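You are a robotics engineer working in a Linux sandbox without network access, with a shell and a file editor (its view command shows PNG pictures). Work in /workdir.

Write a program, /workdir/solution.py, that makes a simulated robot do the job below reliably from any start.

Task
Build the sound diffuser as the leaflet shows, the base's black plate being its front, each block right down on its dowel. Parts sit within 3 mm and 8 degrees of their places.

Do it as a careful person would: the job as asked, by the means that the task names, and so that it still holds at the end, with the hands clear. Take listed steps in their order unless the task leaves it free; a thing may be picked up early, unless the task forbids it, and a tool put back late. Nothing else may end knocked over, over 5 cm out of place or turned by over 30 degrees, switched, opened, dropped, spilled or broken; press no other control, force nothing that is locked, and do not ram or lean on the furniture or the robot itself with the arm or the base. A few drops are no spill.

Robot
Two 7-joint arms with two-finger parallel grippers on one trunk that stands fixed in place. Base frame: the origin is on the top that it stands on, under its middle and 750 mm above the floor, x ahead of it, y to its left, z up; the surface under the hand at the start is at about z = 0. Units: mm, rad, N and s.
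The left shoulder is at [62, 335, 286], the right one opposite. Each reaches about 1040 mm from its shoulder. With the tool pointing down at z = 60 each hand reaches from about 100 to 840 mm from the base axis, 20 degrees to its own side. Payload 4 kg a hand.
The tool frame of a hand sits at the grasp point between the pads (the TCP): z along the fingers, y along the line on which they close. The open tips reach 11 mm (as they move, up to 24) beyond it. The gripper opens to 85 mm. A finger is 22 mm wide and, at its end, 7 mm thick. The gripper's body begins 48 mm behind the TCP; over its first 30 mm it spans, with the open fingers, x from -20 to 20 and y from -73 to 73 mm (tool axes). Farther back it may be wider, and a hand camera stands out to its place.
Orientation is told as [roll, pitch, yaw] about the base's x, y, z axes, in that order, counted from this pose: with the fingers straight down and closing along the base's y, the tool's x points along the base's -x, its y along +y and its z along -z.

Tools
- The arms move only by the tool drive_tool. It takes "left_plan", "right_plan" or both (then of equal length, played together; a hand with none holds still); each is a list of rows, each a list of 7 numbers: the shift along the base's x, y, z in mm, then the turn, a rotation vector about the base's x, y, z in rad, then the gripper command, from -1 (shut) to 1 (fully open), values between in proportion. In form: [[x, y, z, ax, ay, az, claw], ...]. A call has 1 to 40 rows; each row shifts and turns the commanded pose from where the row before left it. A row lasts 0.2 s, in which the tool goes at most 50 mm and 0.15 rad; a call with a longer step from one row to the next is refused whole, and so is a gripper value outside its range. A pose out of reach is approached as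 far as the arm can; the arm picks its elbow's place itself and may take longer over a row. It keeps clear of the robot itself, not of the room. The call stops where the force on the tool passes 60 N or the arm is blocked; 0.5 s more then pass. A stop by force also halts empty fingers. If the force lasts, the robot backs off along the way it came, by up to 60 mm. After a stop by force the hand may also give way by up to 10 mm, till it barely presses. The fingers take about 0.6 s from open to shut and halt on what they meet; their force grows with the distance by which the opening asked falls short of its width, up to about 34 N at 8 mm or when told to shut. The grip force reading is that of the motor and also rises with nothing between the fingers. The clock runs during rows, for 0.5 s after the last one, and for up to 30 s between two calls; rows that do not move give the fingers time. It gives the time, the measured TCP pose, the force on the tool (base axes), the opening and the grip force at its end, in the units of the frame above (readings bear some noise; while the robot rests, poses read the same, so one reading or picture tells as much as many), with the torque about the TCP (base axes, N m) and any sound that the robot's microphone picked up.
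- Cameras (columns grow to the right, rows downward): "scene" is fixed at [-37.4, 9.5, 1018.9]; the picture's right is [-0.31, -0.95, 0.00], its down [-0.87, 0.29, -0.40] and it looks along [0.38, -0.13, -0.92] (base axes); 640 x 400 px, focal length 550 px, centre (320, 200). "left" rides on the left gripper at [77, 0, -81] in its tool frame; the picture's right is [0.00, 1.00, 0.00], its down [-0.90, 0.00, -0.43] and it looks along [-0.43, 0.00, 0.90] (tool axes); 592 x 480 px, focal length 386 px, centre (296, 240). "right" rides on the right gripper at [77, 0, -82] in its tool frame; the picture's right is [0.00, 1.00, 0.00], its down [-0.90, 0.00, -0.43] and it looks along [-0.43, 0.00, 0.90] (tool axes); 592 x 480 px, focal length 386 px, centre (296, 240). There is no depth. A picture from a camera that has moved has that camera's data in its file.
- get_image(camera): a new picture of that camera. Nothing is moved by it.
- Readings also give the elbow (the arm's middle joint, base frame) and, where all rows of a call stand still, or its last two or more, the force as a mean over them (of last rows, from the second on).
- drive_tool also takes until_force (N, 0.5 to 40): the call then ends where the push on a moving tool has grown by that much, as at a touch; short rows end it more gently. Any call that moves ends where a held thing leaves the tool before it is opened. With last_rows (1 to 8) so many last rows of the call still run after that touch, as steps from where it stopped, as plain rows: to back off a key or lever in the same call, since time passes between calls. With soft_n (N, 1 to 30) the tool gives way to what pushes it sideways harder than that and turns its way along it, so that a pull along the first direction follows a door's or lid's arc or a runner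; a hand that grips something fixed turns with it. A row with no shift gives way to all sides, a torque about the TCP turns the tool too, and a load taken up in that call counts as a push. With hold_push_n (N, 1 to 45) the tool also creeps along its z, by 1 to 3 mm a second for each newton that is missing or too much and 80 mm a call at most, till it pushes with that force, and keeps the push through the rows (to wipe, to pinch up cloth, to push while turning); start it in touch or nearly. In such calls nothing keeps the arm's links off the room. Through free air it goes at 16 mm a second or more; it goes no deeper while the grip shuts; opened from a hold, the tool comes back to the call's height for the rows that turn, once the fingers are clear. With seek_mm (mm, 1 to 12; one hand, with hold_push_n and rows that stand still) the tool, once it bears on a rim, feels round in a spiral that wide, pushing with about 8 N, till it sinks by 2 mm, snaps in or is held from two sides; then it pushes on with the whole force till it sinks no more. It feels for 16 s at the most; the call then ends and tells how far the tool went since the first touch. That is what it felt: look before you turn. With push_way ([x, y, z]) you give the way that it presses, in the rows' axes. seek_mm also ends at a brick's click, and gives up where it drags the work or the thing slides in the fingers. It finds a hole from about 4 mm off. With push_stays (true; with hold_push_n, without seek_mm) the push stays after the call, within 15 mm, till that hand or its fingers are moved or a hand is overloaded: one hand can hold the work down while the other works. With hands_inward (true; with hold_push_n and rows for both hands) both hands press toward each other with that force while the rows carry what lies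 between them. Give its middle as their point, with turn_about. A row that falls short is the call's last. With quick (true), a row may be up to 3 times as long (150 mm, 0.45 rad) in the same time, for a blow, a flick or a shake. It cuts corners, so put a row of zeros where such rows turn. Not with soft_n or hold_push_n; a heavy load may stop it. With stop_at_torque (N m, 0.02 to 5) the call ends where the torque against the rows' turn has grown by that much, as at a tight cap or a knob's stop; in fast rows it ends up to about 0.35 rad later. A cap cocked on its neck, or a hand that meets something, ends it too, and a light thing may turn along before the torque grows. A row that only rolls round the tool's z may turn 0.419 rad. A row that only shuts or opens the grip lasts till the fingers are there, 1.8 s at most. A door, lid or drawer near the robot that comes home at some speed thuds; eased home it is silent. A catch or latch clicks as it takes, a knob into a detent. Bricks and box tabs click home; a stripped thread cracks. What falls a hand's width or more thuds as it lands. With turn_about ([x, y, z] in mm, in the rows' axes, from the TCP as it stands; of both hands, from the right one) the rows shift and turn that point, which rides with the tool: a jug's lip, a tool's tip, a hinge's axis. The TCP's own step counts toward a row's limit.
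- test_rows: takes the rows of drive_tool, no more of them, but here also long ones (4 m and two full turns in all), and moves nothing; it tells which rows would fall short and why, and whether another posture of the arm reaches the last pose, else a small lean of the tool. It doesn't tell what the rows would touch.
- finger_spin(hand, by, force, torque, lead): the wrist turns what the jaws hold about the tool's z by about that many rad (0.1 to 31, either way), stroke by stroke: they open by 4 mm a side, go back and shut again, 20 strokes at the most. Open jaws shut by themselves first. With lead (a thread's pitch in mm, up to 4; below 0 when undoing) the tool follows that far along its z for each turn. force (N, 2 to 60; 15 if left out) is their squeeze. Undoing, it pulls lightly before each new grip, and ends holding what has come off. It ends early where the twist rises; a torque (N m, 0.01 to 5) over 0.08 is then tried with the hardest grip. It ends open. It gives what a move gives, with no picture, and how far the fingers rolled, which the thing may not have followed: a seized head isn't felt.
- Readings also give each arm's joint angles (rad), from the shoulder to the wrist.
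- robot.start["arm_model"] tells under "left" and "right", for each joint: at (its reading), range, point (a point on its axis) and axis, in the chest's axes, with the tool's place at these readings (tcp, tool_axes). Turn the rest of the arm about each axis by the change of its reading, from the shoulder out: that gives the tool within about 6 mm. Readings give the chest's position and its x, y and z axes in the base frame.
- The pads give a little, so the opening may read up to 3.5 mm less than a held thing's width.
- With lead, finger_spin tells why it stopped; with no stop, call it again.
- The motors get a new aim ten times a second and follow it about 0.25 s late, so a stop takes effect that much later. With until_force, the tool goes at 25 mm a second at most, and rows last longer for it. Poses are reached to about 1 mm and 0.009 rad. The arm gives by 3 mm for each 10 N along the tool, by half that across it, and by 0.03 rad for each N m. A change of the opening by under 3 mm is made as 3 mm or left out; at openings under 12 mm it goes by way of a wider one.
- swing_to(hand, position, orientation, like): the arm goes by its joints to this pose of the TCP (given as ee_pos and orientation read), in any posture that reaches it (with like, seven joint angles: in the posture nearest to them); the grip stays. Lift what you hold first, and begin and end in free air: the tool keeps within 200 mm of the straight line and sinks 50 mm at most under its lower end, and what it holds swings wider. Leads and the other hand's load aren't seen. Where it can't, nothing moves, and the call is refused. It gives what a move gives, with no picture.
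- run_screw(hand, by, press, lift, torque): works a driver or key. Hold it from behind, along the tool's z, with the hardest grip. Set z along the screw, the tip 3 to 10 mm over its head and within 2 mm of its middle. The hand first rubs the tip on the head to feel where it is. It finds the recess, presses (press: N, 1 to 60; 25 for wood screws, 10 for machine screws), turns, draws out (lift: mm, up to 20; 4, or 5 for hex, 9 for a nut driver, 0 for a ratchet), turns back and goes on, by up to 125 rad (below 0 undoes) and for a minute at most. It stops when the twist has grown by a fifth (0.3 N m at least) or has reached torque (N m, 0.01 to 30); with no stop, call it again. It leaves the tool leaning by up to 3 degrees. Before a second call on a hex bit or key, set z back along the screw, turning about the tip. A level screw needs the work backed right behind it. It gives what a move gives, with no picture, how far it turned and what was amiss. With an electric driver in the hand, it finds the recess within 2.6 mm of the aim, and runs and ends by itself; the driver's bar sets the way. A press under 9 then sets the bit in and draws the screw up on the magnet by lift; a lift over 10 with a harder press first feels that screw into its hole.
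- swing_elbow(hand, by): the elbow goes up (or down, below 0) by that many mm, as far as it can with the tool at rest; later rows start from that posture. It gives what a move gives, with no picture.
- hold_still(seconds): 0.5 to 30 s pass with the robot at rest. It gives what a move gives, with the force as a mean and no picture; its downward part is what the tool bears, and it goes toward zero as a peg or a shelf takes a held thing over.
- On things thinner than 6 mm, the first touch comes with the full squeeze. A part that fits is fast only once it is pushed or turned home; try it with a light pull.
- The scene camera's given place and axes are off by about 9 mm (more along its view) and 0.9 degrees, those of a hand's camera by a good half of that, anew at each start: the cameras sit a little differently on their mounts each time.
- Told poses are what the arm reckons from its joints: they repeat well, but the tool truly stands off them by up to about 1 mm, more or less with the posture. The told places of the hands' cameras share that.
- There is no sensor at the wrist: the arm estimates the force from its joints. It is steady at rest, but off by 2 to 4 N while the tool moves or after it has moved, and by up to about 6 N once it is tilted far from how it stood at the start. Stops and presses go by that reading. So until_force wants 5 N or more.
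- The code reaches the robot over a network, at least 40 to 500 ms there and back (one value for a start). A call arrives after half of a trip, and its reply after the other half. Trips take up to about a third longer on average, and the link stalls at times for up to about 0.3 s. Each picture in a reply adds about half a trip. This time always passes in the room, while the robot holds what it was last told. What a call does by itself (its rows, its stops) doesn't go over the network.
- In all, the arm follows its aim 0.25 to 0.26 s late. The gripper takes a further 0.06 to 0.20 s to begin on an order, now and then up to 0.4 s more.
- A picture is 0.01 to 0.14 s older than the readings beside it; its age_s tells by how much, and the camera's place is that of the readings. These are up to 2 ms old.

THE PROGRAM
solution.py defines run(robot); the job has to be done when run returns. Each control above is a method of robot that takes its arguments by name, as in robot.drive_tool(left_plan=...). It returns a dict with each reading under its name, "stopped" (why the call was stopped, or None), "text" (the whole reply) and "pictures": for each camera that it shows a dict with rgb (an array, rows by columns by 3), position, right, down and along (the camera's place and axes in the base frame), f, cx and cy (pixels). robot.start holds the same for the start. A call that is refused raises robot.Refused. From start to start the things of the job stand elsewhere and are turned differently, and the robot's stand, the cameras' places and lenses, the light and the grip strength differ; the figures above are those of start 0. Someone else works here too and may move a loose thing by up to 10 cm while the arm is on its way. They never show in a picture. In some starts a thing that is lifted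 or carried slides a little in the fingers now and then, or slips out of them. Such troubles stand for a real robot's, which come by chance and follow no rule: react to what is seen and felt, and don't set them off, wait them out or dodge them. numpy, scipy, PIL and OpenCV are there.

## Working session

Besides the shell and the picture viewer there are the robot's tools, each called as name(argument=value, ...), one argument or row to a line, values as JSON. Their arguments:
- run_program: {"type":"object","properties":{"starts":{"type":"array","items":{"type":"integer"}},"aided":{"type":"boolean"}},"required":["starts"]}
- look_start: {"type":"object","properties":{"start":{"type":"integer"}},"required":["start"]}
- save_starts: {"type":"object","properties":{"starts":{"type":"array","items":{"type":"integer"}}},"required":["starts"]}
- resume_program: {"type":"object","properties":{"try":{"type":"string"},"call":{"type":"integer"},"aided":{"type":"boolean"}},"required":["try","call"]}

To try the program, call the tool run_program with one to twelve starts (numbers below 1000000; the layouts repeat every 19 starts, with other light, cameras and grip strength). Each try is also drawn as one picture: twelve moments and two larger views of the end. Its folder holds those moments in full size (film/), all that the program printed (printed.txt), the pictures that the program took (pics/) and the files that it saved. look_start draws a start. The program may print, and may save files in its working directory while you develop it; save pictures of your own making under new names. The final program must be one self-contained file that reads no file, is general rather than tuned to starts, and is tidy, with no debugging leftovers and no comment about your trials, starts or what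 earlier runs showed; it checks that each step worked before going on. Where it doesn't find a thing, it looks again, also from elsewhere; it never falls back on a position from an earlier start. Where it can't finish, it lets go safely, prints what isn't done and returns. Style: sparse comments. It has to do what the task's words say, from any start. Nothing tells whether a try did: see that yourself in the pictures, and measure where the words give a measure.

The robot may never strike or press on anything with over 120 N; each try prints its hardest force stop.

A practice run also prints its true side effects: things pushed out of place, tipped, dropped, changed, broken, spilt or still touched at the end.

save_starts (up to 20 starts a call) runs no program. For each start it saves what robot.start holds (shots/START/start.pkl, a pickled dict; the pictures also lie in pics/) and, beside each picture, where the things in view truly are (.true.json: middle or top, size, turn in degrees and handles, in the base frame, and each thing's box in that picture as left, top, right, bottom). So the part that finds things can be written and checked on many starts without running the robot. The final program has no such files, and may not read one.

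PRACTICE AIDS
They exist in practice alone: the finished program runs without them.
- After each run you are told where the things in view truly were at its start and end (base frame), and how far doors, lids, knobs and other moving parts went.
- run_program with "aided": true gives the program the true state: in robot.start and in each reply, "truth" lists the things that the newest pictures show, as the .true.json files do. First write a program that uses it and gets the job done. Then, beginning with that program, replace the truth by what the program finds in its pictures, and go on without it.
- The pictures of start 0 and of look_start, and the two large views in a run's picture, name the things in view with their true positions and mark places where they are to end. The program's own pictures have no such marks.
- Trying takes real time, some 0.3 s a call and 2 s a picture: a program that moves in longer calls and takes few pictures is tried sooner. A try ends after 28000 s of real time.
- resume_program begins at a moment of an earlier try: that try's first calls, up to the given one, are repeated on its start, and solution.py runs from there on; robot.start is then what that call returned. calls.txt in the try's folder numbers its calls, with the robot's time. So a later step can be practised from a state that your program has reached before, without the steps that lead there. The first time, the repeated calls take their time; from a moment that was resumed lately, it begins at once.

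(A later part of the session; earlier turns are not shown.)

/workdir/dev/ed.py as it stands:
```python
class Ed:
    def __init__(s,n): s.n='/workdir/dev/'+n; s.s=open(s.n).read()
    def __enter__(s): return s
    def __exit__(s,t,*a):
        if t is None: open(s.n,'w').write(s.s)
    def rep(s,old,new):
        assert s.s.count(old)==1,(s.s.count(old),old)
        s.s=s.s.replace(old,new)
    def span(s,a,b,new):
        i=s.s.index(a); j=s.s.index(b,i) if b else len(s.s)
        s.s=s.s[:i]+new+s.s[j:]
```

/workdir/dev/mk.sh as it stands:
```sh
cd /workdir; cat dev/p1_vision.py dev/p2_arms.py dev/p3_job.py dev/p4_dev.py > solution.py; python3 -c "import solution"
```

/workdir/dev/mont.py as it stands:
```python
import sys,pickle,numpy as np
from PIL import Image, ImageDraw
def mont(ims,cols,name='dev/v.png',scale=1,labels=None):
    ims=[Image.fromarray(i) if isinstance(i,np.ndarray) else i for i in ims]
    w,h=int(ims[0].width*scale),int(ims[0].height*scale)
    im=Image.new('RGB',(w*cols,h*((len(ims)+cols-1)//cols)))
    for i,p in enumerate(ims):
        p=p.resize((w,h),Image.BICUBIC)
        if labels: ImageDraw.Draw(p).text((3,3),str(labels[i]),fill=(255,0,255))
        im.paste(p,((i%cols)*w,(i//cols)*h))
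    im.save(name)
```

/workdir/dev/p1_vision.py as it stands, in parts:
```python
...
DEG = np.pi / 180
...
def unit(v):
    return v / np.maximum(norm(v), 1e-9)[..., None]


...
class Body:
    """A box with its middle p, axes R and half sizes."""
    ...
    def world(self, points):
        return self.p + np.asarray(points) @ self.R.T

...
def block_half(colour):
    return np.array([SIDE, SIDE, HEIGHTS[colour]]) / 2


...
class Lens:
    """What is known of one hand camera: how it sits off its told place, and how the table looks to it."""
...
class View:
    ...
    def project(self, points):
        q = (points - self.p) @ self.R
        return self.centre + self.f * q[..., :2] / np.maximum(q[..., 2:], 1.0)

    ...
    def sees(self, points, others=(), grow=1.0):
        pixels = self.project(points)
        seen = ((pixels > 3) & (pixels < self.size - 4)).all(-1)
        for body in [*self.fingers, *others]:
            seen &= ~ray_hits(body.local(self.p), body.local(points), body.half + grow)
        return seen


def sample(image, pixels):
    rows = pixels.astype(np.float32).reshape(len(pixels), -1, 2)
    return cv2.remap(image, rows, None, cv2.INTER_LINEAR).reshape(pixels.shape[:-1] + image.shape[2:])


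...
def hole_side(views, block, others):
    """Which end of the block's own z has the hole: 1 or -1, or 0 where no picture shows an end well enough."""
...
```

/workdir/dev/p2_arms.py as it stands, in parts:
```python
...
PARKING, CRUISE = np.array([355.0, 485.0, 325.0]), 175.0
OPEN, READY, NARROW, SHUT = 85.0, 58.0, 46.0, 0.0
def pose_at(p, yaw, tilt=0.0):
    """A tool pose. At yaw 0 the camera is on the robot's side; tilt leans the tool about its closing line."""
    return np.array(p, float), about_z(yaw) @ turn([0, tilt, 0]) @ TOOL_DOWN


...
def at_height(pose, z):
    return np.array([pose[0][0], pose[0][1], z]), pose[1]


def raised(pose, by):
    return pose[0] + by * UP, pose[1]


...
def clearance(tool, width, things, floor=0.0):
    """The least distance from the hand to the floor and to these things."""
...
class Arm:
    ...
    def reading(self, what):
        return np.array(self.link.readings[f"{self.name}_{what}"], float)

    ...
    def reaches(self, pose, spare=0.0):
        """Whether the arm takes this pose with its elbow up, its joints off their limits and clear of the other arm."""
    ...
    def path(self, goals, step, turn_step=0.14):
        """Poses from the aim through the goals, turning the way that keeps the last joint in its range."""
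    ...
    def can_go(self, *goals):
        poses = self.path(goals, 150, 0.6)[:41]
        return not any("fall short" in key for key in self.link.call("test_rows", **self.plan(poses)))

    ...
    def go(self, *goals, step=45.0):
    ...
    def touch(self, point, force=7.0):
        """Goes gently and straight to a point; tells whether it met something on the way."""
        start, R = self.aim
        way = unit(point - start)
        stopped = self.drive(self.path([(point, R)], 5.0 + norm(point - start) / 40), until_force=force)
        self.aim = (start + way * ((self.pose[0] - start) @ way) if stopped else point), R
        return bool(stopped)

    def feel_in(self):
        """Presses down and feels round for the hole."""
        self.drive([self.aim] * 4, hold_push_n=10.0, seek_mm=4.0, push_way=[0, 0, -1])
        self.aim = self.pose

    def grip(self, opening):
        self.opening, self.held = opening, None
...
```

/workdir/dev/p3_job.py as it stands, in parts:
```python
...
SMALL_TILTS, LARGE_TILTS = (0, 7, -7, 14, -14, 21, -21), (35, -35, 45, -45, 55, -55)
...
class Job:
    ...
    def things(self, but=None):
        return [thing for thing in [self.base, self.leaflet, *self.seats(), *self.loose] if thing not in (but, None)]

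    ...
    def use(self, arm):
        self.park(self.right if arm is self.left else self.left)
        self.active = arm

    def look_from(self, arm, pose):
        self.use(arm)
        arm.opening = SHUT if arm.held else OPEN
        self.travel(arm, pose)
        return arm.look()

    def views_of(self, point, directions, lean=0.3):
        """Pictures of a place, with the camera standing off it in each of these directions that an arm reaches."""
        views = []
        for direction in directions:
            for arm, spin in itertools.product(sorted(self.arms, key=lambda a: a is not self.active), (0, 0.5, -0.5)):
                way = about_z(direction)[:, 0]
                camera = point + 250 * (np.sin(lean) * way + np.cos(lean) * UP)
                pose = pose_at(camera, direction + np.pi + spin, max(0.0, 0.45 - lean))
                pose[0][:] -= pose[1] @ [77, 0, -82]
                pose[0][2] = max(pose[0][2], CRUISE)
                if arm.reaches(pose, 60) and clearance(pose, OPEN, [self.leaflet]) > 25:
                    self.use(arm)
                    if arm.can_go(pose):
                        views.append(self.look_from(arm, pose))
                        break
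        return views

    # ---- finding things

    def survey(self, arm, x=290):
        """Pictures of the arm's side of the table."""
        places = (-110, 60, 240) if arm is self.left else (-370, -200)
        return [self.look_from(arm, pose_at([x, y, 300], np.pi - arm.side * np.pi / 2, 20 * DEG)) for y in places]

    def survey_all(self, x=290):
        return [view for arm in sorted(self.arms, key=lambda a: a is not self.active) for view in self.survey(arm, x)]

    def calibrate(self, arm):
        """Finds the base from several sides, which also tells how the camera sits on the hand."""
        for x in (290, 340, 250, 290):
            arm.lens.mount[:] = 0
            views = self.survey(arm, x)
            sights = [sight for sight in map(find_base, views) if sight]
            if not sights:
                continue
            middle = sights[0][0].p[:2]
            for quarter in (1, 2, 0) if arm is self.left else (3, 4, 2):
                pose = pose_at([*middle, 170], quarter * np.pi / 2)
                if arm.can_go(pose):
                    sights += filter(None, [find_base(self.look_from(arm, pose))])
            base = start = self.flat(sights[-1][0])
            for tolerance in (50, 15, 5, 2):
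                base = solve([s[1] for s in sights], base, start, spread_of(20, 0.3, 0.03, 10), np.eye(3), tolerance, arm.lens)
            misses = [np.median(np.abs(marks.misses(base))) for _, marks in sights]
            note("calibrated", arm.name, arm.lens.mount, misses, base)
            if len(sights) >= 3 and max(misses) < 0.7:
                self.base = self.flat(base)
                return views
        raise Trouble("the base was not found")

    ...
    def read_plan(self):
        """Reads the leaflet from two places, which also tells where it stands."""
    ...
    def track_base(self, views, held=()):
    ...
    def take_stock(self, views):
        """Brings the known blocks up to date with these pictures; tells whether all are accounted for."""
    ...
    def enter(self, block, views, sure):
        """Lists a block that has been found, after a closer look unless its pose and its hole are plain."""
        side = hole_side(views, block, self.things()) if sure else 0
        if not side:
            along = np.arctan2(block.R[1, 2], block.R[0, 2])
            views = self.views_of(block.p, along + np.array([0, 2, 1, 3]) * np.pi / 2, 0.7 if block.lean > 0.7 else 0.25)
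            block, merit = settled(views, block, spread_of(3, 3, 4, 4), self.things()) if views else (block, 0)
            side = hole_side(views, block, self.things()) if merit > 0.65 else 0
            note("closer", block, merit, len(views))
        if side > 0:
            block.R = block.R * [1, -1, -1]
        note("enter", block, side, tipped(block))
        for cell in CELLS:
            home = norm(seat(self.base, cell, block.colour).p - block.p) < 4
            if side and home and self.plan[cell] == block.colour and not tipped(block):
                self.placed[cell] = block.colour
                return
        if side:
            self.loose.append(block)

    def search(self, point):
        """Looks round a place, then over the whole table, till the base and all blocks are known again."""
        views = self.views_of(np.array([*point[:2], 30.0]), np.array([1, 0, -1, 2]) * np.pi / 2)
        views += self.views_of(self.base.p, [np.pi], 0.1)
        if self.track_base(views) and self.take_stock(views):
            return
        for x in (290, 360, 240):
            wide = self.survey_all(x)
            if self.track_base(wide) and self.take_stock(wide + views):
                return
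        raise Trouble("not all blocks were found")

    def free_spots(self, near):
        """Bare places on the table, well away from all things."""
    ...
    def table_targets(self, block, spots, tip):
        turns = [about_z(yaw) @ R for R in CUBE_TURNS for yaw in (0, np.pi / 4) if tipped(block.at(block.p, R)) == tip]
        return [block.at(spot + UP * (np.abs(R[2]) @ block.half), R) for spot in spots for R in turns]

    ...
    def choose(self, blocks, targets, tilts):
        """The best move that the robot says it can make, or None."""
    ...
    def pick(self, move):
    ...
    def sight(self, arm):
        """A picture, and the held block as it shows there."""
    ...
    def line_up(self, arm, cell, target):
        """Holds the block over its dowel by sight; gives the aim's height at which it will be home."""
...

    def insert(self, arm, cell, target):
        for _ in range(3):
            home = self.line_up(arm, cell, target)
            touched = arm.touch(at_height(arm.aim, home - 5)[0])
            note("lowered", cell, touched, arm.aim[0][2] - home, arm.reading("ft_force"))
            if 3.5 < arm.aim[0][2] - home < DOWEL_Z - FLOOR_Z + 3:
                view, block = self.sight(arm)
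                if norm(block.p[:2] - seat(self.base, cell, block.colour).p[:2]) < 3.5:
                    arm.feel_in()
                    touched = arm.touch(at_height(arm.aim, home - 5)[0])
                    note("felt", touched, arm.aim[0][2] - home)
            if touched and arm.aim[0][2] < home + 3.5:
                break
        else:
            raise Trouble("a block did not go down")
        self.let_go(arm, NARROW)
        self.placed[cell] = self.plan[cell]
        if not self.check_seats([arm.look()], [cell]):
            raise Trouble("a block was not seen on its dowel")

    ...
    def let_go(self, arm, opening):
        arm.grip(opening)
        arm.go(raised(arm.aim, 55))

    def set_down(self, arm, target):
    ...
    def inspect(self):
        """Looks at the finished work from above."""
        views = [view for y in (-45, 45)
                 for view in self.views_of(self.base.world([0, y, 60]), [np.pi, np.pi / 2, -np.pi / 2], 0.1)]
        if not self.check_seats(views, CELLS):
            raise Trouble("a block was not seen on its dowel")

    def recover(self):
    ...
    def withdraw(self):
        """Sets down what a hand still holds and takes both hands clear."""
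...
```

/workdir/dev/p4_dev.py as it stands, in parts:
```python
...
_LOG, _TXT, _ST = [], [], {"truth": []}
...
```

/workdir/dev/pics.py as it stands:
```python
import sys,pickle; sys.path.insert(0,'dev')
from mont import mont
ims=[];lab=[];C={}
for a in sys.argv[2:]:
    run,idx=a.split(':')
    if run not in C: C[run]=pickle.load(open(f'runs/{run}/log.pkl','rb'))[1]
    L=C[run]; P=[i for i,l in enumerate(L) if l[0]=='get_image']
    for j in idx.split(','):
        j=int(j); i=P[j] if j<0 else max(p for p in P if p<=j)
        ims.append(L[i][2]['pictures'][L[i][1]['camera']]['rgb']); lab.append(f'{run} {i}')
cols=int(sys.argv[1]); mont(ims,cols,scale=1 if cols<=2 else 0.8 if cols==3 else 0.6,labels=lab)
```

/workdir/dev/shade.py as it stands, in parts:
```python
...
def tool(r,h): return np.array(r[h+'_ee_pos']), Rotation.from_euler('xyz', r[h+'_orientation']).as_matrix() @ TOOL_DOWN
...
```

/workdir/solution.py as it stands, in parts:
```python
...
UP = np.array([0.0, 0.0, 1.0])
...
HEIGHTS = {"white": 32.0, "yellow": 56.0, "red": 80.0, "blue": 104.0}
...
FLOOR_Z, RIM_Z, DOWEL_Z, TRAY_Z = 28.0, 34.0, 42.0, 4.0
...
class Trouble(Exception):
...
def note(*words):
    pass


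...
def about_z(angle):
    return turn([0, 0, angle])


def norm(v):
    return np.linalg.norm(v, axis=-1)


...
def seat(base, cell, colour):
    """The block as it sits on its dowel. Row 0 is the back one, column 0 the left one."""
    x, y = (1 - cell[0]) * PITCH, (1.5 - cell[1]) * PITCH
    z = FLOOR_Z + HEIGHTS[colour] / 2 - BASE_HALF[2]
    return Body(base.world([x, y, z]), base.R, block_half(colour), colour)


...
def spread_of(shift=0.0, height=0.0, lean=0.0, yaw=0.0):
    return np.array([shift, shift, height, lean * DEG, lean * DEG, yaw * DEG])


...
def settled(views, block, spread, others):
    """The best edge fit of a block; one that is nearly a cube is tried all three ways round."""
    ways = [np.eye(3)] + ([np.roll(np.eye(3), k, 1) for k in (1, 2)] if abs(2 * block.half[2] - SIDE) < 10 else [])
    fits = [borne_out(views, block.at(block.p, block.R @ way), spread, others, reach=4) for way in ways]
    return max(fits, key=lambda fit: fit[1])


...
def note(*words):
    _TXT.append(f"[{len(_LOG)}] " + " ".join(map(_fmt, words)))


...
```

```bash
cd /workdir && awk -F'[][]' '$2>=236 && $2<=300' runs/014_start5/notes.txt | grep -v tucked | cut -c1-200; echo; awk -F'[][]' '$2>=218 && $2<=234 || $2>=296 && $2<=392' runs/014_start14/notes.txt | grep -v -E "tucked|candidate|track|spots" | cut -c1-180; python3 dev/pics.py 3 014_start5:256,259,262 014_start14:294,297,300
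```

```text
[236] STOP drive_tool stopped in row 4 (left hand): the held thing left the tool; the commanded pose is now the measured one [[331.90 171.40 233.80]] 
[236] TROUBLE a block slipped out of the fingers
[253] track base <wood [ 204.5 -119.4   17.1] yaw 0.2 lean 0.0 err [-0.3 -0.4  0.1] 0.2 t0> 0.97
[253]   candidate True <blue [257.4 161.6  52.2] yaw -105.6 lean 0.3 err [ 28.4 -13.4  29.2] 5.4 t90> 1.51 0.38 4
[253]   candidate True <blue [257.2 161.   52. ] yaw -106.4 lean 0.2 err [ 28.2 -14.   29. ] 4.6 t90> 1.52 0.40 4
[253]   candidate True <blue [257.2 161.8  53.4] yaw 71.4 lean 0.5 err [ 28.2 -13.2  30.4] 2.4 t90> 1.50 0.40 4
[253]   candidate True <blue [259.1 161.8  55.7] yaw 158.4 lean 0.2 err [ 30.1 -13.2  32.7] -0.6 t90> 1.51 0.42 4
[253]   candidate True <blue [198.7 352.8  60. ] yaw -156.8 lean 0.0 err [-132.3  107.8    4. ] 23.2 t0> 0.04 0 1
[253]   candidate False <blue [228.4 173.7  23. ] yaw 68.8 lean 89.6 err [-0.6 -1.3  0. ] -0.2 t90> 3.09 0.97 4
[262]   hole 1 0.60 -0.16
[262] closer <blue [228.8 173.9  24. ] yaw 69.0 lean 89.8 err [-0.2 -1.1  1. ] -0.0 t90> 1.00 3
[262] enter <blue [228.8 173.9  24. ] yaw 69.0 lean 89.8 err [-0.2 -1.1  1. ] -0.0 t90> -1 1
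[278] spots [[320.  60.   0.] [220.  60.   0.] [360.  20.   0.] [380.  80.   0.]]
[279] move right <blue [228.8 173.9  24. ] yaw 69.0 lean 89.8 err [-0.2 -1.1  1. ] -0.0 t90> to [380.  80.  52.] cost 19.78 -21.02 -45.00 35.00 55.17 58.00 False
[281] confirm <blue [228.8 174.3  22.8] yaw 68.9 lean 89.2 err [-0.2 -0.7 -0.2] -0.1 t90> [ 0.03  0.36 -1.17] 1.00
[284] confirm <blue [228.3 174.5  22.4] yaw 69.0 lean 88.3 err [-0.7 -0.5 -0.6] 0.0 t90> [-0.52  0.23 -0.43] 0.98
[285] gripped 38.00
[287] sight [-1.26 -0.3   0.46] [-0.24 -1.46  0.21] 0.98 <blue [379.5  78.2  77.8] yaw 45.1 lean 1.2 err [ 0.5 -0.8  0.8] -1.9 t179>
[289] set down [0.   0.   0.53]
[292] move right <blue [380.  80.  52.] yaw 45.0 lean 0.0 err [  1.   1. -25.] -2.0 t179> to [ 204.63 -139.43   80.  ] cost 2.51 -135.00 -89.75 0.00 0.00 58.00 False
[294] confirm <blue [378.6  80.3  51.6] yaw 46.4 lean 0.1 err [-0.4 -0.7 -0.4] 0.4 t180> [-1.4   0.29 -0.37] 0.99
[297] confirm <blue [378.8  80.4  51.8] yaw 46.4 lean 0.1 err [-0.2 -0.6 -0.2] 0.4 t180> [0.2  0.12 0.16] 0.99
[298] gripped 38.00

[219] confirm <blue [ 308.  -234.4   55.9] yaw -1.6 lean 0.3 err [ 1.  -1.4 -0.1] 0.4 t0> [-0.06  0.31  0.12] 1.00
[220] gripped 38.00
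[223] sight [ 0.17 -1.22  0.07] [-0.11 -0.24 -0.07] 1.00 <blue [257.4 -16.1 193.2] yaw -18.0 lean 0.4 err [ 1.4 -1.1  0.2] -1.0 t1>
[223] shift 1.94 0.45
[225] sight [-0.25  0.05  0.38] [ 0.02 -0.02 -0.13] 0.97 <blue [258.1 -17.8 171.4] yaw -17.9 lean 0.1 err [ 1.1 -1.8 -0.6] -0.9 t0>
[225] shift 0.12 0.19
[227] lowered (0, 0) True 4.06 [0.  0.4 3.2]
[228] sight [-0.59  0.15  4.36] [-0.1  -0.31 -0.04] 0.97 <blue [258.8 -17.5  79.9] yaw -18.0 lean 0.3 err [ 1.8 -1.5 -0.1] 0.0 t0>
[230] felt True 1.46
[233] seated (0, 0) [ 0.17  0.69 -0.12] 1.04 1.00 1
[234] move left <blue [328.9 224.   54.5] yaw 91.2 lean 0.2 err [-2.1  1.  -1.5] 1.2 t0> to [195.09 -81.45  80.  ] cost 3.04 -178.82 71.85 0.06 0.17 58.00 False
[300]   hole -1 0.89 -0.72
[300] closer <blue [396.6 291.6  26.6] yaw 85.2 lean 81.0 err [ 0.6  0.6 -0.4] 0.2 t99> 1.00 4
[300] enter <blue [396.6 291.6  26.6] yaw 85.2 lean 81.0 err [ 0.6  0.6 -0.4] 0.2 t99> -1 1
[316] move right <blue [396.6 291.6  26.6] yaw 85.2 lean 81.0 err [ 0.6  0.6 -0.4] 0.2 t99> to [300. 120.  19.] cost 2.62 175.20 -135.00 0.63 9.02 58.00 False
[318] confirm <blue [395.3 291.2  27.4] yaw 85.3 lean 80.5 err [-0.7  0.2  0.4] 0.3 t99> [-1.3  -0.42  0.87] 0.98
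[321] confirm <blue [395.3 291.2  27.3] yaw 85.3 lean 80.3 err [-0.7  0.2  0.3] 0.3 t99> [-0.03  0.06 -0.14] 0.94
[322] gripped 38.00
[324] sight [-0.31  0.31  0.48] [0.03 0.05 0.02] 1.00 <blue [300.2 119.8  44.7] yaw 135.1 lean 89.5 err [-0.8 -0.2 -0.3] 0.1 t89>
[326] set down [ 0.    0.   -0.47]
[347] move left <blue [300. 120.  19.] yaw 135.0 lean 90.0 err [-1. -1.  0.] 0.0 t90> to [180. 120.  52.] cost 20.53 45.00 -135.00 35.00 55.00 58.00 False
[349] confirm <blue [300.5 120.8  17.7] yaw 135.3 lean 89.7 err [-0.5 -0.2 -1.3] 0.3 t90> [ 0.5   0.8  -1.31] 1.00
[352] confirm <blue [300.9 120.2  17.4] yaw 135.1 lean 89.3 err [-0.1 -0.8 -1.6] 0.1 t90> [ 0.41 -0.61 -0.27] 1.00
[353] gripped 38.40
[355] sight [-4.61 -0.22  5.78] [ 0.27 -7.16 -0.34] 1.00 <blue [173.3 113.6  78. ] yaw -45.1 lean 7.2 err [-1.7  0.6 -1. ] 0.9 t9>
[357] set down [ 0.    0.   -0.39]
[360] move left <blue [180. 120.  52.] yaw -45.0 lean 0.0 err [  5.   7. -27.] 1.0 t9> to [168.   -27.89  80.  ] cost 0.68 135.00 161.40 0.00 0.00 58.00 False
[362] confirm <blue [181.3 116.7  52. ] yaw -44.4 lean 0.2 err [ 1.3 -1.3  0. ] 0.6 t0> [ 1.31 -3.3   0.04] 0.96
[365] confirm <blue [181.1 116.7  51.8] yaw -44.4 lean 0.2 err [ 1.1 -1.3 -0.2] 0.6 t0> [-0.2   0.03 -0.2 ] 1.00
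[366] gripped 38.00
[370] sight [-0.56 -0.03  0.11] [-0.07  0.11 -0.04] 1.00 <blue [166.8 -27.8 196.3] yaw -18.6 lean 0.3 err [ 0.8 -0.8 -0.7] 0.4 t1>
[370] shift 3.98 0.38
[372] sight [ 0.35  0.38 -0.13] [-0.04 -0.08 -0.05] 1.00 <blue [170.7 -29.8 193. ] yaw -18.5 lean 0.4 err [ 0.7 -0.8 -0. ] 0.5 t1>
[372] shift 0.21 0.51
[374] lowered (2, 1) True 11.79 [-0.2  0.2  1.7]
[375] sight [-0.72 -0.16 -0.09] [ 0.04 -0.81 -0.08] 0.96 <blue [169.1 -29.1  92. ] yaw -18.0 lean 0.9 err [ 0.1 -1.1 -0. ] -0.0 t1>
[377] felt False -5.00
[380] sight [ 0.09  0.02 -2.33] [ 0.13  0.11 -0.13] 1.00 <blue [170.  -28.2 195.6] yaw -18.3 lean 0.1 err [ 1.  -1.2 -0.4] -0.3 t0>
[380] shift 1.04 0.19
[382] sight [-0.15 -0.01 -0.14] [-0.14 -0.   -0.13] 1.00 <blue [170.6 -29.3 192.2] yaw -18.3 lean 0.1 err [ 0.6 -1.3 -0.8] -0.3 t0>
[382] shift 0.20 0.18
[384] lowered (2, 1) True 8.43 [ 0.5 -0.4  0.7]
[385] sight [-0.27 -0.27  0.17] [ 0.07 -0.53 -0.09] 1.00 <blue [169.9 -28.7  91.5] yaw -18.2 lean 0.7 err [-0.1 -0.7 -0.5] -0.2 t1>
[386] STOP drive_tool stopped in row 3 (left hand): it sank and bears again, or is held from two sides; the commanded pose is now the measured one [[171.30 -29.30 121.90]] 
[387] felt False -5.00
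[390] sight [-0.31  0.02 -0.55] [ 0.03 -0.14 -0.09] 0.98 <blue [170.9 -29.  196.1] yaw -18.2 lean 0.2 err [ 0.9 -1.   0.1] 0.8 t1>
[390] shift 0.50 0.24
[392] lowered (2, 1) True -0.33 [0.2 0.8 1.3]
```

View /workdir/dev/v.png

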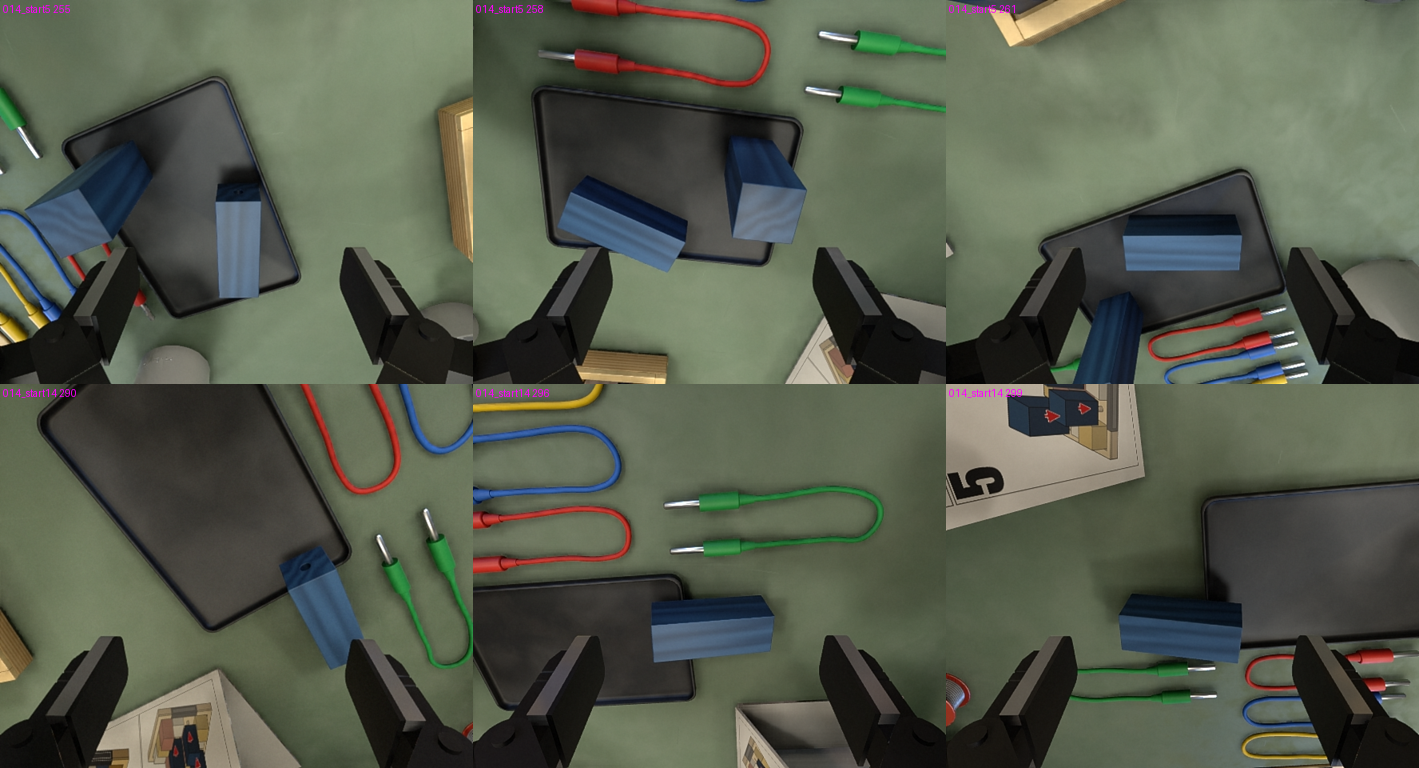

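```bash
cd /workdir && python3 - <<'E'
import sys; sys.path.insert(0,'dev')
from ed import Ed
with Ed('p3_job.py') as e:
    e.span("    def views_of(","    # ---- finding things",'''    def views_of(self, point, directions, leans=(0.3,)):
        """Pictures of a place, with the camera standing off it in each of these directions that an arm reaches."""
        views = []
        for direction in directions:
            arms = sorted(self.arms, key=lambda a: a is not self.active)
            for lean, swerve, arm in itertools.product(leans, (0, 0.5, -0.5), arms):
                camera = point + 250 * (np.sin(lean) * about_z(direction + swerve)[:, 0] + np.cos(lean) * UP)
                R = pose_at(camera, direction + swerve + np.pi, 0.45 - lean)[1]
                pose = camera - R @ [77, 0, -82], R
                pose = at_height(pose, max(pose[0][2], 140))
                if arm.reaches(pose, 60) and clearance(pose, OPEN, self.things()) > 25:
                    self.use(arm)
                    if arm.can_go(at_height(pose, max(pose[0][2], CRUISE)), pose):
                        views.append(self.look_from(arm, pose))
                        break
        return views

''')
    e.rep("self.views_of(self.base.p, [np.pi], 0.1)","self.views_of(self.base.p, [np.pi], [0.1])")
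    e.rep("[np.pi, np.pi / 2, -np.pi / 2], 0.1)]","[np.pi, np.pi / 2, -np.pi / 2], [0.1])]")
    e.rep("0.7 if block.lean > 0.7 else 0.25)","(0.95, 0.7) if block.lean > 0.7 else [0.25])")
    e.rep('''            for quarter in (1, 2, 0) if arm is self.left else (3, 4, 2):
                pose = pose_at([*middle, 170], quarter * np.pi / 2)
''','''            for quarter, z in (1, 260), (1, 150), (2, 150), (2, 260), (0, 175):
                pose = pose_at([*middle, z], quarter * arm.side * np.pi / 2)
''')
    e.span("    def insert(","        self.let_go(arm, NARROW)",'''    def lower(self, arm, cell, home):
        """Lowers the block onto its dowel, feeling for it if need be; tells whether it went right down."""
        for felt in (False, True):
            touched = arm.touch(at_height(arm.aim, home - 5)[0])
            note("felt" if felt else "lowered", cell, touched, arm.aim[0][2] - home, arm.reading("ft_force"))
            if touched and abs(arm.aim[0][2] - home) < 2.5:
                return True
            view, block = self.sight(arm)
            self.track_base([view], [block])
            off = block.p - seat(self.base, cell, block.colour).p
            note("off", off)
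            if felt or norm(off[:2]) > 3.5 or not 3 < off[2] < DOWEL_Z - FLOOR_Z + 3:
                return norm(off[:2]) < 3.5 and off[2] <= 3
            home = arm.aim[0][2] - off[2]
            arm.feel_in()

    def insert(self, arm, cell, target):
        if not any(self.lower(arm, cell, self.line_up(arm, cell, target)) for _ in range(3)):
            raise Trouble("a block did not go down")
''')
with Ed('p2_arms.py') as e:
    e.rep('''push_way=[0, 0, -1])
        self.aim = self.pose
''','''push_way=[0, 0, -1])
        self.aim = self.pose
        self.go(raised(self.aim, 3))
''')
E
sh dev/mk.sh; cat >> solution.py <<'E'

def _run(robot):
    job = Job(robot)
    views = job.calibrate(job.left); job.read_plan(); views += job.calibrate(job.right); job.take_stock(views)
    data = []
    def shots(tag, block, dirs, leans):
        for lean in leans:
            for v in job.views_of(block.p, dirs, [lean]):
                b = settled([v], block, spread_of(3, 3, 4, 4), job.things(block))[0]
                data.append((tag, lean, len(_LOG), v, b.p, b.R, b.colour))
    for colour in HEIGHTS:
        try:
            blocks = [b for b in job.loose if b.colour == colour]
            for tip in (1, 2):
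                job.views = job.survey_all()
                spots = job.free_spots(np.array([300, 40, 0]))
                move = job.choose(blocks, job.table_targets(blocks[0], spots, tip), LARGE_TILTS)
                if not move: note("NO MOVE", colour, tip); break
                job.pick(move); job.set_down(move.arm, move.target)
                blocks = [job.loose[-1]]; b = blocks[0]
                along = np.arctan2(b.R[1, 2], b.R[0, 2])
                if tip == 1: shots("side", b, [along, along + np.pi], (0.95, 0.7))
                else: shots("top", b, [np.pi, np.pi / 2], (0.1, 0.4))
            spot = np.array([[250, 330], [330, 330], [170, 100], [170,30]][list(HEIGHTS).index(colour)] + [0])
            job.views = job.survey_all()
            spots = job.free_spots(np.array([150, 100, 0]) if colour in ("white", "yellow") else np.array([400, 100, 0]))
            move = job.choose(blocks, job.table_targets(blocks[0], spots[:1], 2), SMALL_TILTS)
            if move: job.pick(move); job.set_down(move.arm, move.target)
        except Trouble as t:
            note("TROUBLE", t); job.recover()
    for d in data: d[3].lens = None; d[3].fingers = None
    pickle.dump([(*d[:3], dict(d[3].__dict__), *d[4:]) for d in data], open("holes.pkl", "wb"))
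    pickle.dump([(a.name, a.lens.mount) for a in job.arms], open("lens.pkl", "wb"))
    job.withdraw()
E
```

```text
(no output)
```

run_program(
  starts=[1,5],
  aided=true,
)

```text
start 1: the program ran to its end; ended at 498 s after 304 calls; force stops 0; side effects: none; picture: runs/015_start1/film.png
truly, at the start (base frame, mm): diffuser base middle [287.0, -110.0, 21.0], turned -99.0 degrees; yellow block middle [239.0, 245.0, 32.0], turned -88.0 degrees; blue block middle [381.0, 245.0, 56.0], turned -90.0 degrees; white block middle [241.0, -281.0, 20.0], turned -92.0 degrees; red block middle [310.0, 245.0, 44.0], turned -87.0 degrees; white block middle [239.0, 173.0, 20.0], turned -89.0 degrees; red block middle [312.0, -282.0, 44.0], turned -91.0 degrees; blue block middle [383.0, -282.0, 56.0], turned -93.0 degrees; yellow block middle [241.0, -353.0, 32.0], turned -88.0 degrees; blue block middle [381.0, 173.0, 56.0], turned -90.0 degrees; yellow block middle [312.0, -354.0, 32.0], turned -92.0 degrees; red block middle [310.0, 173.0, 44.0], turned -87.0 degrees; white block middle [383.0, -354.0, 20.0], turned -89.0 degrees; white lead middle [335.0, -481.0, 4.0]; purple lead middle [334.0, -541.0, 4.0]; leaflet middle [595.0, -55.0, 133.0], turned -89.0 degrees
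truly, at the end (base frame, mm): diffuser base middle [287.0, -110.0, 21.0], turned -99.0 degrees; yellow block middle [239.0, 245.0, 32.0], turned -88.0 degrees; blue block middle [381.0, 245.0, 56.0], turned -90.0 degrees; white block middle [241.0, -281.0, 20.0], turned -92.0 degrees; red block middle [310.0, 245.0, 44.0], turned -87.0 degrees; white block middle [180.0, 61.0, 19.0], turned 45.0 degrees; red block middle [261.0, 80.0, 19.0], turned 135.0 degrees; blue block middle [383.0, -282.0, 56.0], turned -93.0 degrees; yellow block middle [241.0, -353.0, 32.0], turned -88.0 degrees; blue block middle [380.0, 61.0, 19.0], turned 45.0 degrees; yellow block middle [312.0, -354.0, 32.0], turned -92.0 degrees; red block middle [310.0, 173.0, 44.0], turned -87.0 degrees; white block middle [383.0, -354.0, 20.0], turned -89.0 degrees; white lead middle [335.0, -481.0, 4.0]; yellow lead middle [334.0, 449.0, 4.0]; purple lead middle [334.0, -541.0, 4.0]

start 5: the program ran to its end; ended at 424 s after 270 calls; force stops 0; side effects: none; picture: runs/015_start5/film.png
truly, at the start (base frame, mm): diffuser base middle [204.0, -119.0, 21.0], turned -89.0 degrees; yellow block middle [189.0, 245.0, 32.0], turned -88.0 degrees; blue block middle [331.0, 245.0, 56.0], turned -90.0 degrees; white block middle [174.0, -295.0, 20.0], turned -86.0 degrees; red block middle [260.0, 245.0, 44.0], turned -87.0 degrees; white block middle [189.0, 173.0, 20.0], turned -89.0 degrees; red block middle [244.0, -287.0, 44.0], turned -85.0 degrees; blue block middle [315.0, -279.0, 56.0], turned -87.0 degrees; yellow block middle [182.0, -366.0, 32.0], turned -82.0 degrees; blue block middle [331.0, 173.0, 56.0], turned -90.0 degrees; yellow block middle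 [252.0, -359.0, 32.0], turned -86.0 degrees; red block middle [260.0, 173.0, 44.0], turned -87.0 degrees; white block middle [323.0, -351.0, 20.0], turned -83.0 degrees; leaflet middle [527.0, -109.0, 133.0], turned -98.0 degrees; white lead middle [285.0, -481.0, 4.0]; purple lead middle [284.0, -541.0, 4.0]
truly, at the end (base frame, mm): diffuser base middle [204.0, -119.0, 21.0], turned -89.0 degrees; yellow block middle [189.0, 245.0, 32.0], turned -88.0 degrees; blue block middle [301.0, 80.0, 25.0], turned 90.0 degrees; white block middle [174.0, -295.0, 20.0], turned -86.0 degrees; red block middle [260.0, 245.0, 44.0], turned -87.0 degrees; white block middle [189.0, 173.0, 20.0], turned -89.0 degrees; red block middle [201.0, 60.0, 19.0], turned 135.0 degrees; blue block middle [315.0, -279.0, 56.0], turned -87.0 degrees; yellow block middle [182.0, -366.0, 32.0], turned -82.0 degrees; blue block middle [331.0, 173.0, 56.0], turned -90.0 degrees; yellow block middle [252.0, -359.0, 32.0], turned -86.0 degrees; red block middle [260.0, 173.0, 44.0], turned -87.0 degrees; white block middle [323.0, -351.0, 20.0], turned -83.0 degrees; white lead middle [285.0, -481.0, 4.0]; yellow lead middle [284.0, 449.0, 4.0]; purple lead middle [284.0, -541.0, 4.0]
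```

```bash
cd /workdir && for s in 1 5; do grep -v -E "tucked|candidate|track|\] hole|   hole|enter|confirm|gripped" runs/015_start$s/notes.txt | cut -c1-175; done; cat > dev/t8.py <<'E'
import sys,pickle; sys.path.insert(0,'dev'); sys.path.insert(0,'.')
from shade import *
ims=[];lab=[]
for run in sys.argv[1:]:
    st,L=pickle.load(open(f'runs/{run}/log.pkl','rb')); P=[i for i,l in enumerate(L) if l[0]=='get_image']
    mounts=dict(pickle.load(open(f'runs/{run}/lens.pkl','rb')))
    for tag,lean,n,d,p,R,c in pickle.load(open(f'runs/{run}/holes.pkl','rb')):
        v=View.__new__(View); v.__dict__.update(d); v.fingers=[]; v.lens=Lens()
        i=min((i for i in P),key=lambda i:norm(np.array(L[i][2]['pictures'][L[i][1]['camera']]['position'])-v.told_p))
        h=L[i][1]['camera']; v.lens.mount=mounts[h]; rgb=L[i][2]['pictures'][h]['rgb']
        b=Body(p,R,block_half(c),c); end=np.sign((v.p-p)@R[:,2]); q=v.project(b.world([[0,0,end*b.half[2]]]))[0]
        x,y=np.clip(q,40,[550,440]).astype(int); ims.append(rgb[y-40:y+40,x-40:x+40]); 
        k=len(_TXT) if 0 else 0
        import solution; solution._TXT.clear(); hole_side([v],b,[]); lab.append(f'{lean} '+' '.join(t.split('hole')[1] for t in solution._TXT))
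mont(ims,8,scale=2.4,labels=lab)
E
python3 dev/t8.py 015_start1 015_start5
```

```text
[24] calibrated left [ 5.25 -1.53 -2.02 -0.   -0.01 -0.  ] [0.17 0.13 0.10 0.13 0.17 0.12] <wood [ 287.6 -111.3   17.5] yaw -9.0 lean 0.0 err [-0.2 -1.2  0.5] -0.0 t0>
[28] leaflet [ 533.19 -183.64   63.7 ] [-0.86 -0.02  0.51] [-0.02  1.   -0.  ]
[50] calibrated right [ 1.73  0.98  0.6  -0.   -0.    0.01] [0.24 0.21 0.21 0.15 0.27 0.20] <wood [ 287.8 -110.7   16.4] yaw -9.5 lean 0.0 err [ 0.  -0.6 -0.6] -0.5 t0>
[67] spots [[380.  60.   0.] [320.  60.   0.] [180.  60.   0.] [260.  80.   0.]]
[68] move left <white [238.6 171.4  22.3] yaw -178.5 lean 0.0 err [-0.4 -1.6  2.3] 0.5 t0> to [180.  60.  19.] cost 21.18 91.47 45.00 45.00 45.00 46.00 True
[76] sight [ 2.56 -0.62  1.96] [ 0.08 -0.43 -0.15] 0.96 <white [177.4  57.4  45.4] yaw 135.2 lean 89.8 err [-0.6 -0.6  1.4] -14.8 t90>
[78] set down [0.   0.   1.54]
[115] spots [[380.  60.   0.] [320.  60.   0.] [260.  80.   0.]]
[115] NO MOVE white 2
[130] spots [[380.  60.   0.] [320.  60.   0.] [260.  80.   0.]]
[146] spots [[380.  60.   0.] [320.  60.   0.] [260.  80.   0.]]
[146] NO MOVE yellow 1
[161] spots [[380.  60.   0.] [320.  60.   0.] [260.  80.   0.]]
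[176] spots [[380.  60.   0.] [320.  60.   0.] [260.  80.   0.]]
[177] move right <red [ 312.  -283.    45.3] yaw -90.8 lean 0.2 err [ 0.  -1.   1.3] 0.2 t0> to [260.  80.  19.] cost 23.10 -90.82 -45.00 55.00 35.23 58.00 False
[185] sight [ 0.43 -0.82  0.48] [ 0.05  2.17 -0.06] 1.00 <red [259.   80.1  44.4] yaw 136.8 lean 87.4 err [-0.   0.1 -0.6] -26.2 t91>
[187] set down [ 0.    0.   -1.39]
[216] spots [[380.  60.   0.]]
[216] NO MOVE red 2
[231] spots [[380.  60.   0.]]
[246] spots [[380.  60.   0.]]
[247] move left <blue [380.6 171.9  56.8] yaw 0.3 lean 0.0 err [-0.4 -1.1  0.8] 0.3 t0> to [380.  60.  19.] cost 21.26 -89.68 -135.00 45.00 45.04 58.00 False
[249] hidden
[252] hidden
[255] sight [ 1.2   0.07 -0.09] [ 0.17  0.78 -0.14] 0.96 <blue [380.   61.1  45.8] yaw -44.7 lean 89.2 err [-0.   0.1 -0.2] -20.7 t90>
[257] set down [ 0.    0.   -0.76]
[287] spots []
[287] NO MOVE blue 2
[302] spots []
[25] calibrated left [ -0.9   -0.11 -15.94   0.01  -0.     0.  ] [0.16 0.28 0.21 0.17 0.14 0.32 0.19] <wood [ 204.8 -119.8   17.4] yaw 0.4 lean 0.0 err [ 0.  -0.8  0.4] -0.6 t
[29] leaflet [ 445.3  -224.97   63.6 ] [-0.85  0.12  0.52] [0.14 0.99 0.  ]
[54] calibrated right [-3.56  4.09 -4.43 -0.   -0.01  0.  ] [0.17 0.20 0.18 0.21 0.38 0.19] <wood [ 205.  -119.6   16.9] yaw 0.5 lean 0.0 err [ 0.2 -0.6 -0.1] -0.5 t0>
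[71] spots [[320.  60.   0.] [260.  60.   0.] [200.  60.   0.] [360.  20.   0.]]
[72] move left <white [189.  172.2  21.7] yaw -178.8 lean 0.0 err [ 0.  -0.8  1.7] 0.2 t0> to [320.  60.  19.] cost 21.92 91.18 -135.00 45.00 45.00 46.00 True
[77] TROUBLE a block was not where it had been
[112] spots [[320.  60.   0.] [260.  60.   0.] [200.  60.   0.] [360.  20.   0.]]
[112] NO MOVE yellow 1
[127] spots [[180.  60.   0.] [240.  60.   0.] [300.  60.   0.] [360.  60.   0.]]
[142] spots [[320.  60.   0.] [260.  60.   0.] [200.  60.   0.] [360.  20.   0.]]
[143] move right <red [ 244.2 -287.3   44.6] yaw 5.7 lean 0.2 err [ 0.2 -0.3  0.6] 0.7 t0> to [200.  60.  19.] cost 22.01 -84.32 -45.00 45.00 45.23 58.00 False
[151] sight [ 1.04 -0.59 -0.39] [ 0.01 -0.4   0.04] 1.00 <red [199.5  60.1  44.7] yaw 44.7 lean 90.0 err [-0.5  0.1 -0.3] -44.3 t90>
[153] set down [0.   0.   0.77]
[181] spots [[340.  40.   0.] [360. -20.   0.] [300.  80.   0.] [380.  80.   0.]]
[181] NO MOVE red 2
[197] spots [[340.  60.   0.] [360.   0.   0.] [360. -60.   0.] [ 360. -120.    0.]]
[212] spots [[340.  40.   0.] [360. -20.   0.] [300.  80.   0.] [380.  80.   0.]]
[213] move left <blue [330.6 243.8  57.7] yaw -0.0 lean 0.2 err [-0.4 -1.2  1.7] -0.0 t0> to [300.  80.  19.] cost 19.15 89.99 90.00 45.00 44.86 58.00 False
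[221] sight [2.76 0.07 2.08] [ 0.04  6.83 -0.05] 1.00 <blue [300.5  79.8  40.5] yaw -0.1 lean 83.3 err [-0.5 -1.2 -1.5] 6.9 t86>
[223] set down [0.   0.   4.39]
[254] spots [[360. -40.   0.] [380.  20.   0.] [380.  80.   0.] [ 360. -100.    0.]]
[254] NO MOVE blue 2
[269] spots [[380.  80.   0.] [360. -40.   0.] [380.  20.   0.] [ 360. -100.    0.]]
```

View /workdir/dev/v.png

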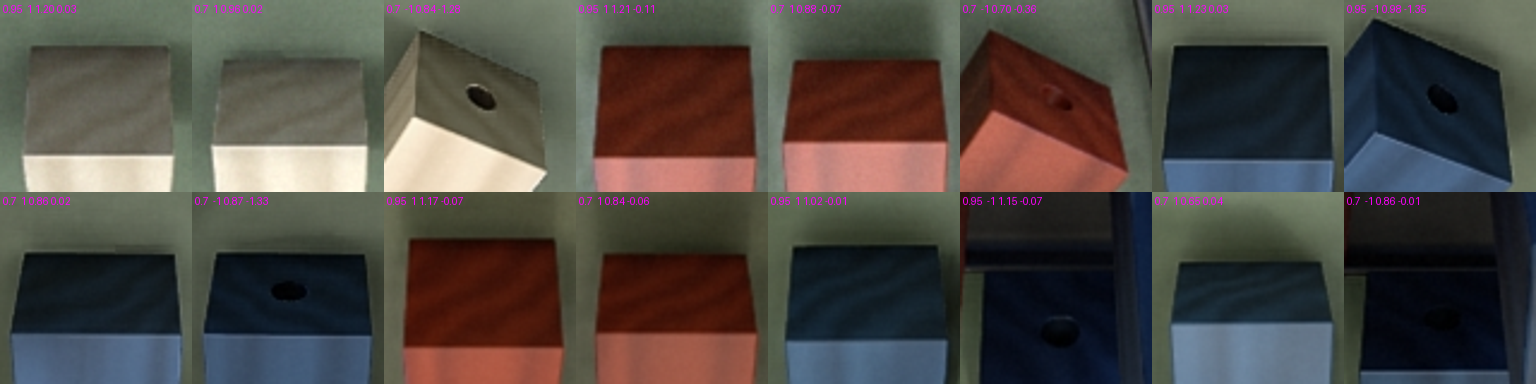

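```bash
cd /workdir && cat > dev/t9.py <<'E'
import sys,pickle,glob,re; sys.path.insert(0,'dev'); sys.path.insert(0,'.')
from shade import *
angles = np.linspace(0, 2 * np.pi, 16, endpoint=False); circle = np.c_[np.cos(angles), np.sin(angles)]
def ev(v,b,end):
    inner, outer = (sample(v.sharp, v.project(b.world(np.c_[np.vstack([circle * r for r in radii]), np.full(48, end * b.half[2])]))[None])[0] for radii in ((1.2, 2.4, 3.6), (8,10,12)))
    m=np.median(outer,0)
    return np.percentile(norm(inner-m),75), np.percentile(norm(outer-m),75), np.percentile(inner.sum(1),25)/m.sum()
for run in ('015_start1','015_start5'):
    st,L=pickle.load(open(f'runs/{run}/log.pkl','rb')); P=[i for i,l in enumerate(L) if l[0]=='get_image']
    mounts=dict(pickle.load(open(f'runs/{run}/lens.pkl','rb')))
    for tag,lean,n,d,p,R,c in pickle.load(open(f'runs/{run}/holes.pkl','rb')):
        v=View.__new__(View); v.__dict__.update(d); v.fingers=[]; v.lens=Lens()
        i=min((i for i in P),key=lambda i:norm(np.array(L[i][2]['pictures'][L[i][1]['camera']]['position'])-v.told_p))
        v.lens.mount=mounts[L[i][1]['camera']]
        b=Body(p,R,block_half(c),c); end=np.sign((v.p-p)@R[:,2]); e=ev(v,b,end); print(c,'HOLE' if end<0 else '    ',np.array(e),round(e[0]/(e[1]+2),2))
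res={0:[],1:[]}
for d in sorted(glob.glob('runs/01[24]_start*')):
    st,L=pickle.load(open(d+'/log.pkl','rb')); T=open(d+'/notes.txt').read()
    lens={h:Lens() for h in('left','right')}
    for h in lens:
        m=re.search(r'calibrated %s \[(.*?)\]'%h,T)
        if m: lens[h].mount=np.array(m.group(1).split(),float)
    last=st
    for i,(n,k,r) in enumerate(L):
        if n=='drive_tool': last=r
        if n=='get_image':
            h=k['camera']; v=View(r['pictures'][h],lens[h],tool(last,h),last[h+'_gripper_width'])
            if last[h+'_gripper_width']<42: continue
            T=[t for t in r['truth'] if t['name'].endswith(' block') and (t['tilt']<3 or t['tilt']>177)]
            B=[Body(t['centre'],about_z(t['yaw']*DEG),block_half(t['name'].split()[0]),t['name'].split()[0]) for t in T]
            for b,t in zip(B,T):
                top=b.world(np.c_[circle*14,np.full(16,b.half[2])]); line=v.p-top.mean(0)
                if unit(line)[2]*v.f/norm(line)>0.7 and v.sees(top,[o for o in B if o is not b],3).all() and t['centre'][2]-b.half[2]<10:
                    e=ev(v,b,1); res[t['tilt']>90].append((e[0]/(e[1]+2),*e,d[5:],i,b.colour))
print(len(res[0]),len(res[1]))
for r in sorted(res[0])[-6:]: print('plain',np.array(r[:4]),r[4:])
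for r in sorted(res[1])[:6]: print('hole',np.array(r[:4]),r[4:])
print(np.percentile([r[0] for r in res[0]],[50,90,99]),np.percentile([r[3] for r in res[0]],[0,1,50]))
E
python3 dev/t9.py; grep -h "calibrated" runs/01*_start5/notes.txt | cut -c1-70
```

```text
white      [11.99 17.46  1.02] 0.62
white      [11.27 18.1   1.02] 0.56
white HOLE [151.63  14.74   0.58] 9.06
red      [13.92  8.69  0.95] 1.3
red      [ 9.66 10.07  0.97] 0.8
red HOLE [42.22 15.65  0.84] 2.39
blue      [ 8.16 17.37  1.  ] 0.42
blue HOLE [87.46 11.26  0.64] 6.59
blue      [ 6.45 15.22  1.01] 0.37
blue HOLE [81.07 10.58  0.65] 6.44
red      [9.13 9.13 0.97] 0.82
red      [8.08 7.82 0.97] 0.82
blue      [13.97 14.38  0.99] 0.85
blue HOLE [ 6.67 17.12  1.  ] 0.35
blue      [12.16 13.64  1.  ] 0.78
blue HOLE [4.68 9.63 1.  ] 0.4
318 12
plain [ 1.35 15.68  9.63  1.02] ('014_start14', 27, 'white')
plain [ 1.38 13.03  7.47  0.97] ('014_start7', 9, 'red')
plain [ 1.45 21.12 12.53  1.03] ('014_start5', 45, 'white')
plain [ 1.46 53.36 34.48  1.08] ('012_start5', 54, 'white')
plain [ 1.49 17.8   9.95  0.96] ('012_start14', 6, 'red')
plain [ 1.59 22.17 11.93  1.03] ('014_start14', 85, 'white')
hole [ 2.95 93.19 29.64  0.6 ] ('014_start5', 495, 'blue')
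hole [  3.21 115.87  34.12   0.54] ('014_start5', 296, 'blue')
hole [ 3.27 96.37 27.51  0.59] ('014_start5', 361, 'blue')
hole [ 3.61 97.56 25.    0.59] ('014_start5', 428, 'blue')
hole [ 3.69 99.45 24.92  0.59] ('014_start5', 562, 'blue')
hole [ 4.32 96.3  20.28  0.6 ] ('014_start5', 635, 'blue')
[0.78 1.12 1.44] [0.9  0.95 0.99]
[16] calibrated left [ -0.92  -0.39 -16.1    0.    -0.     0.  ] [0.16
[32] calibrated right [-2.82  4.16 -4.37 -0.   -0.01  0.  ] [0.23 0.14
[16] calibrated left [ -0.88  -0.32 -15.96   0.    -0.     0.  ] [0.15
[32] calibrated right [-2.73  4.57 -4.26 -0.   -0.01  0.  ] [0.18 0.18
[16] calibrated left [ -0.95  -0.41 -15.96   0.    -0.     0.  ] [0.21
[32] calibrated right [-3.04  4.24 -4.44 -0.   -0.01  0.  ] [0.21 0.30
[19] calibrated left [ -0.43  -0.45 -16.06   0.01  -0.     0.  ] [0.25
[40] calibrated right [-2.83  3.9  -4.39 -0.   -0.01  0.  ] [0.15 0.20
[25] calibrated left [ -0.9   -0.11 -15.94   0.01  -0.     0.  ] [0.16
[54] calibrated right [-3.56  4.09 -4.43 -0.   -0.01  0.  ] [0.17 0.20
```

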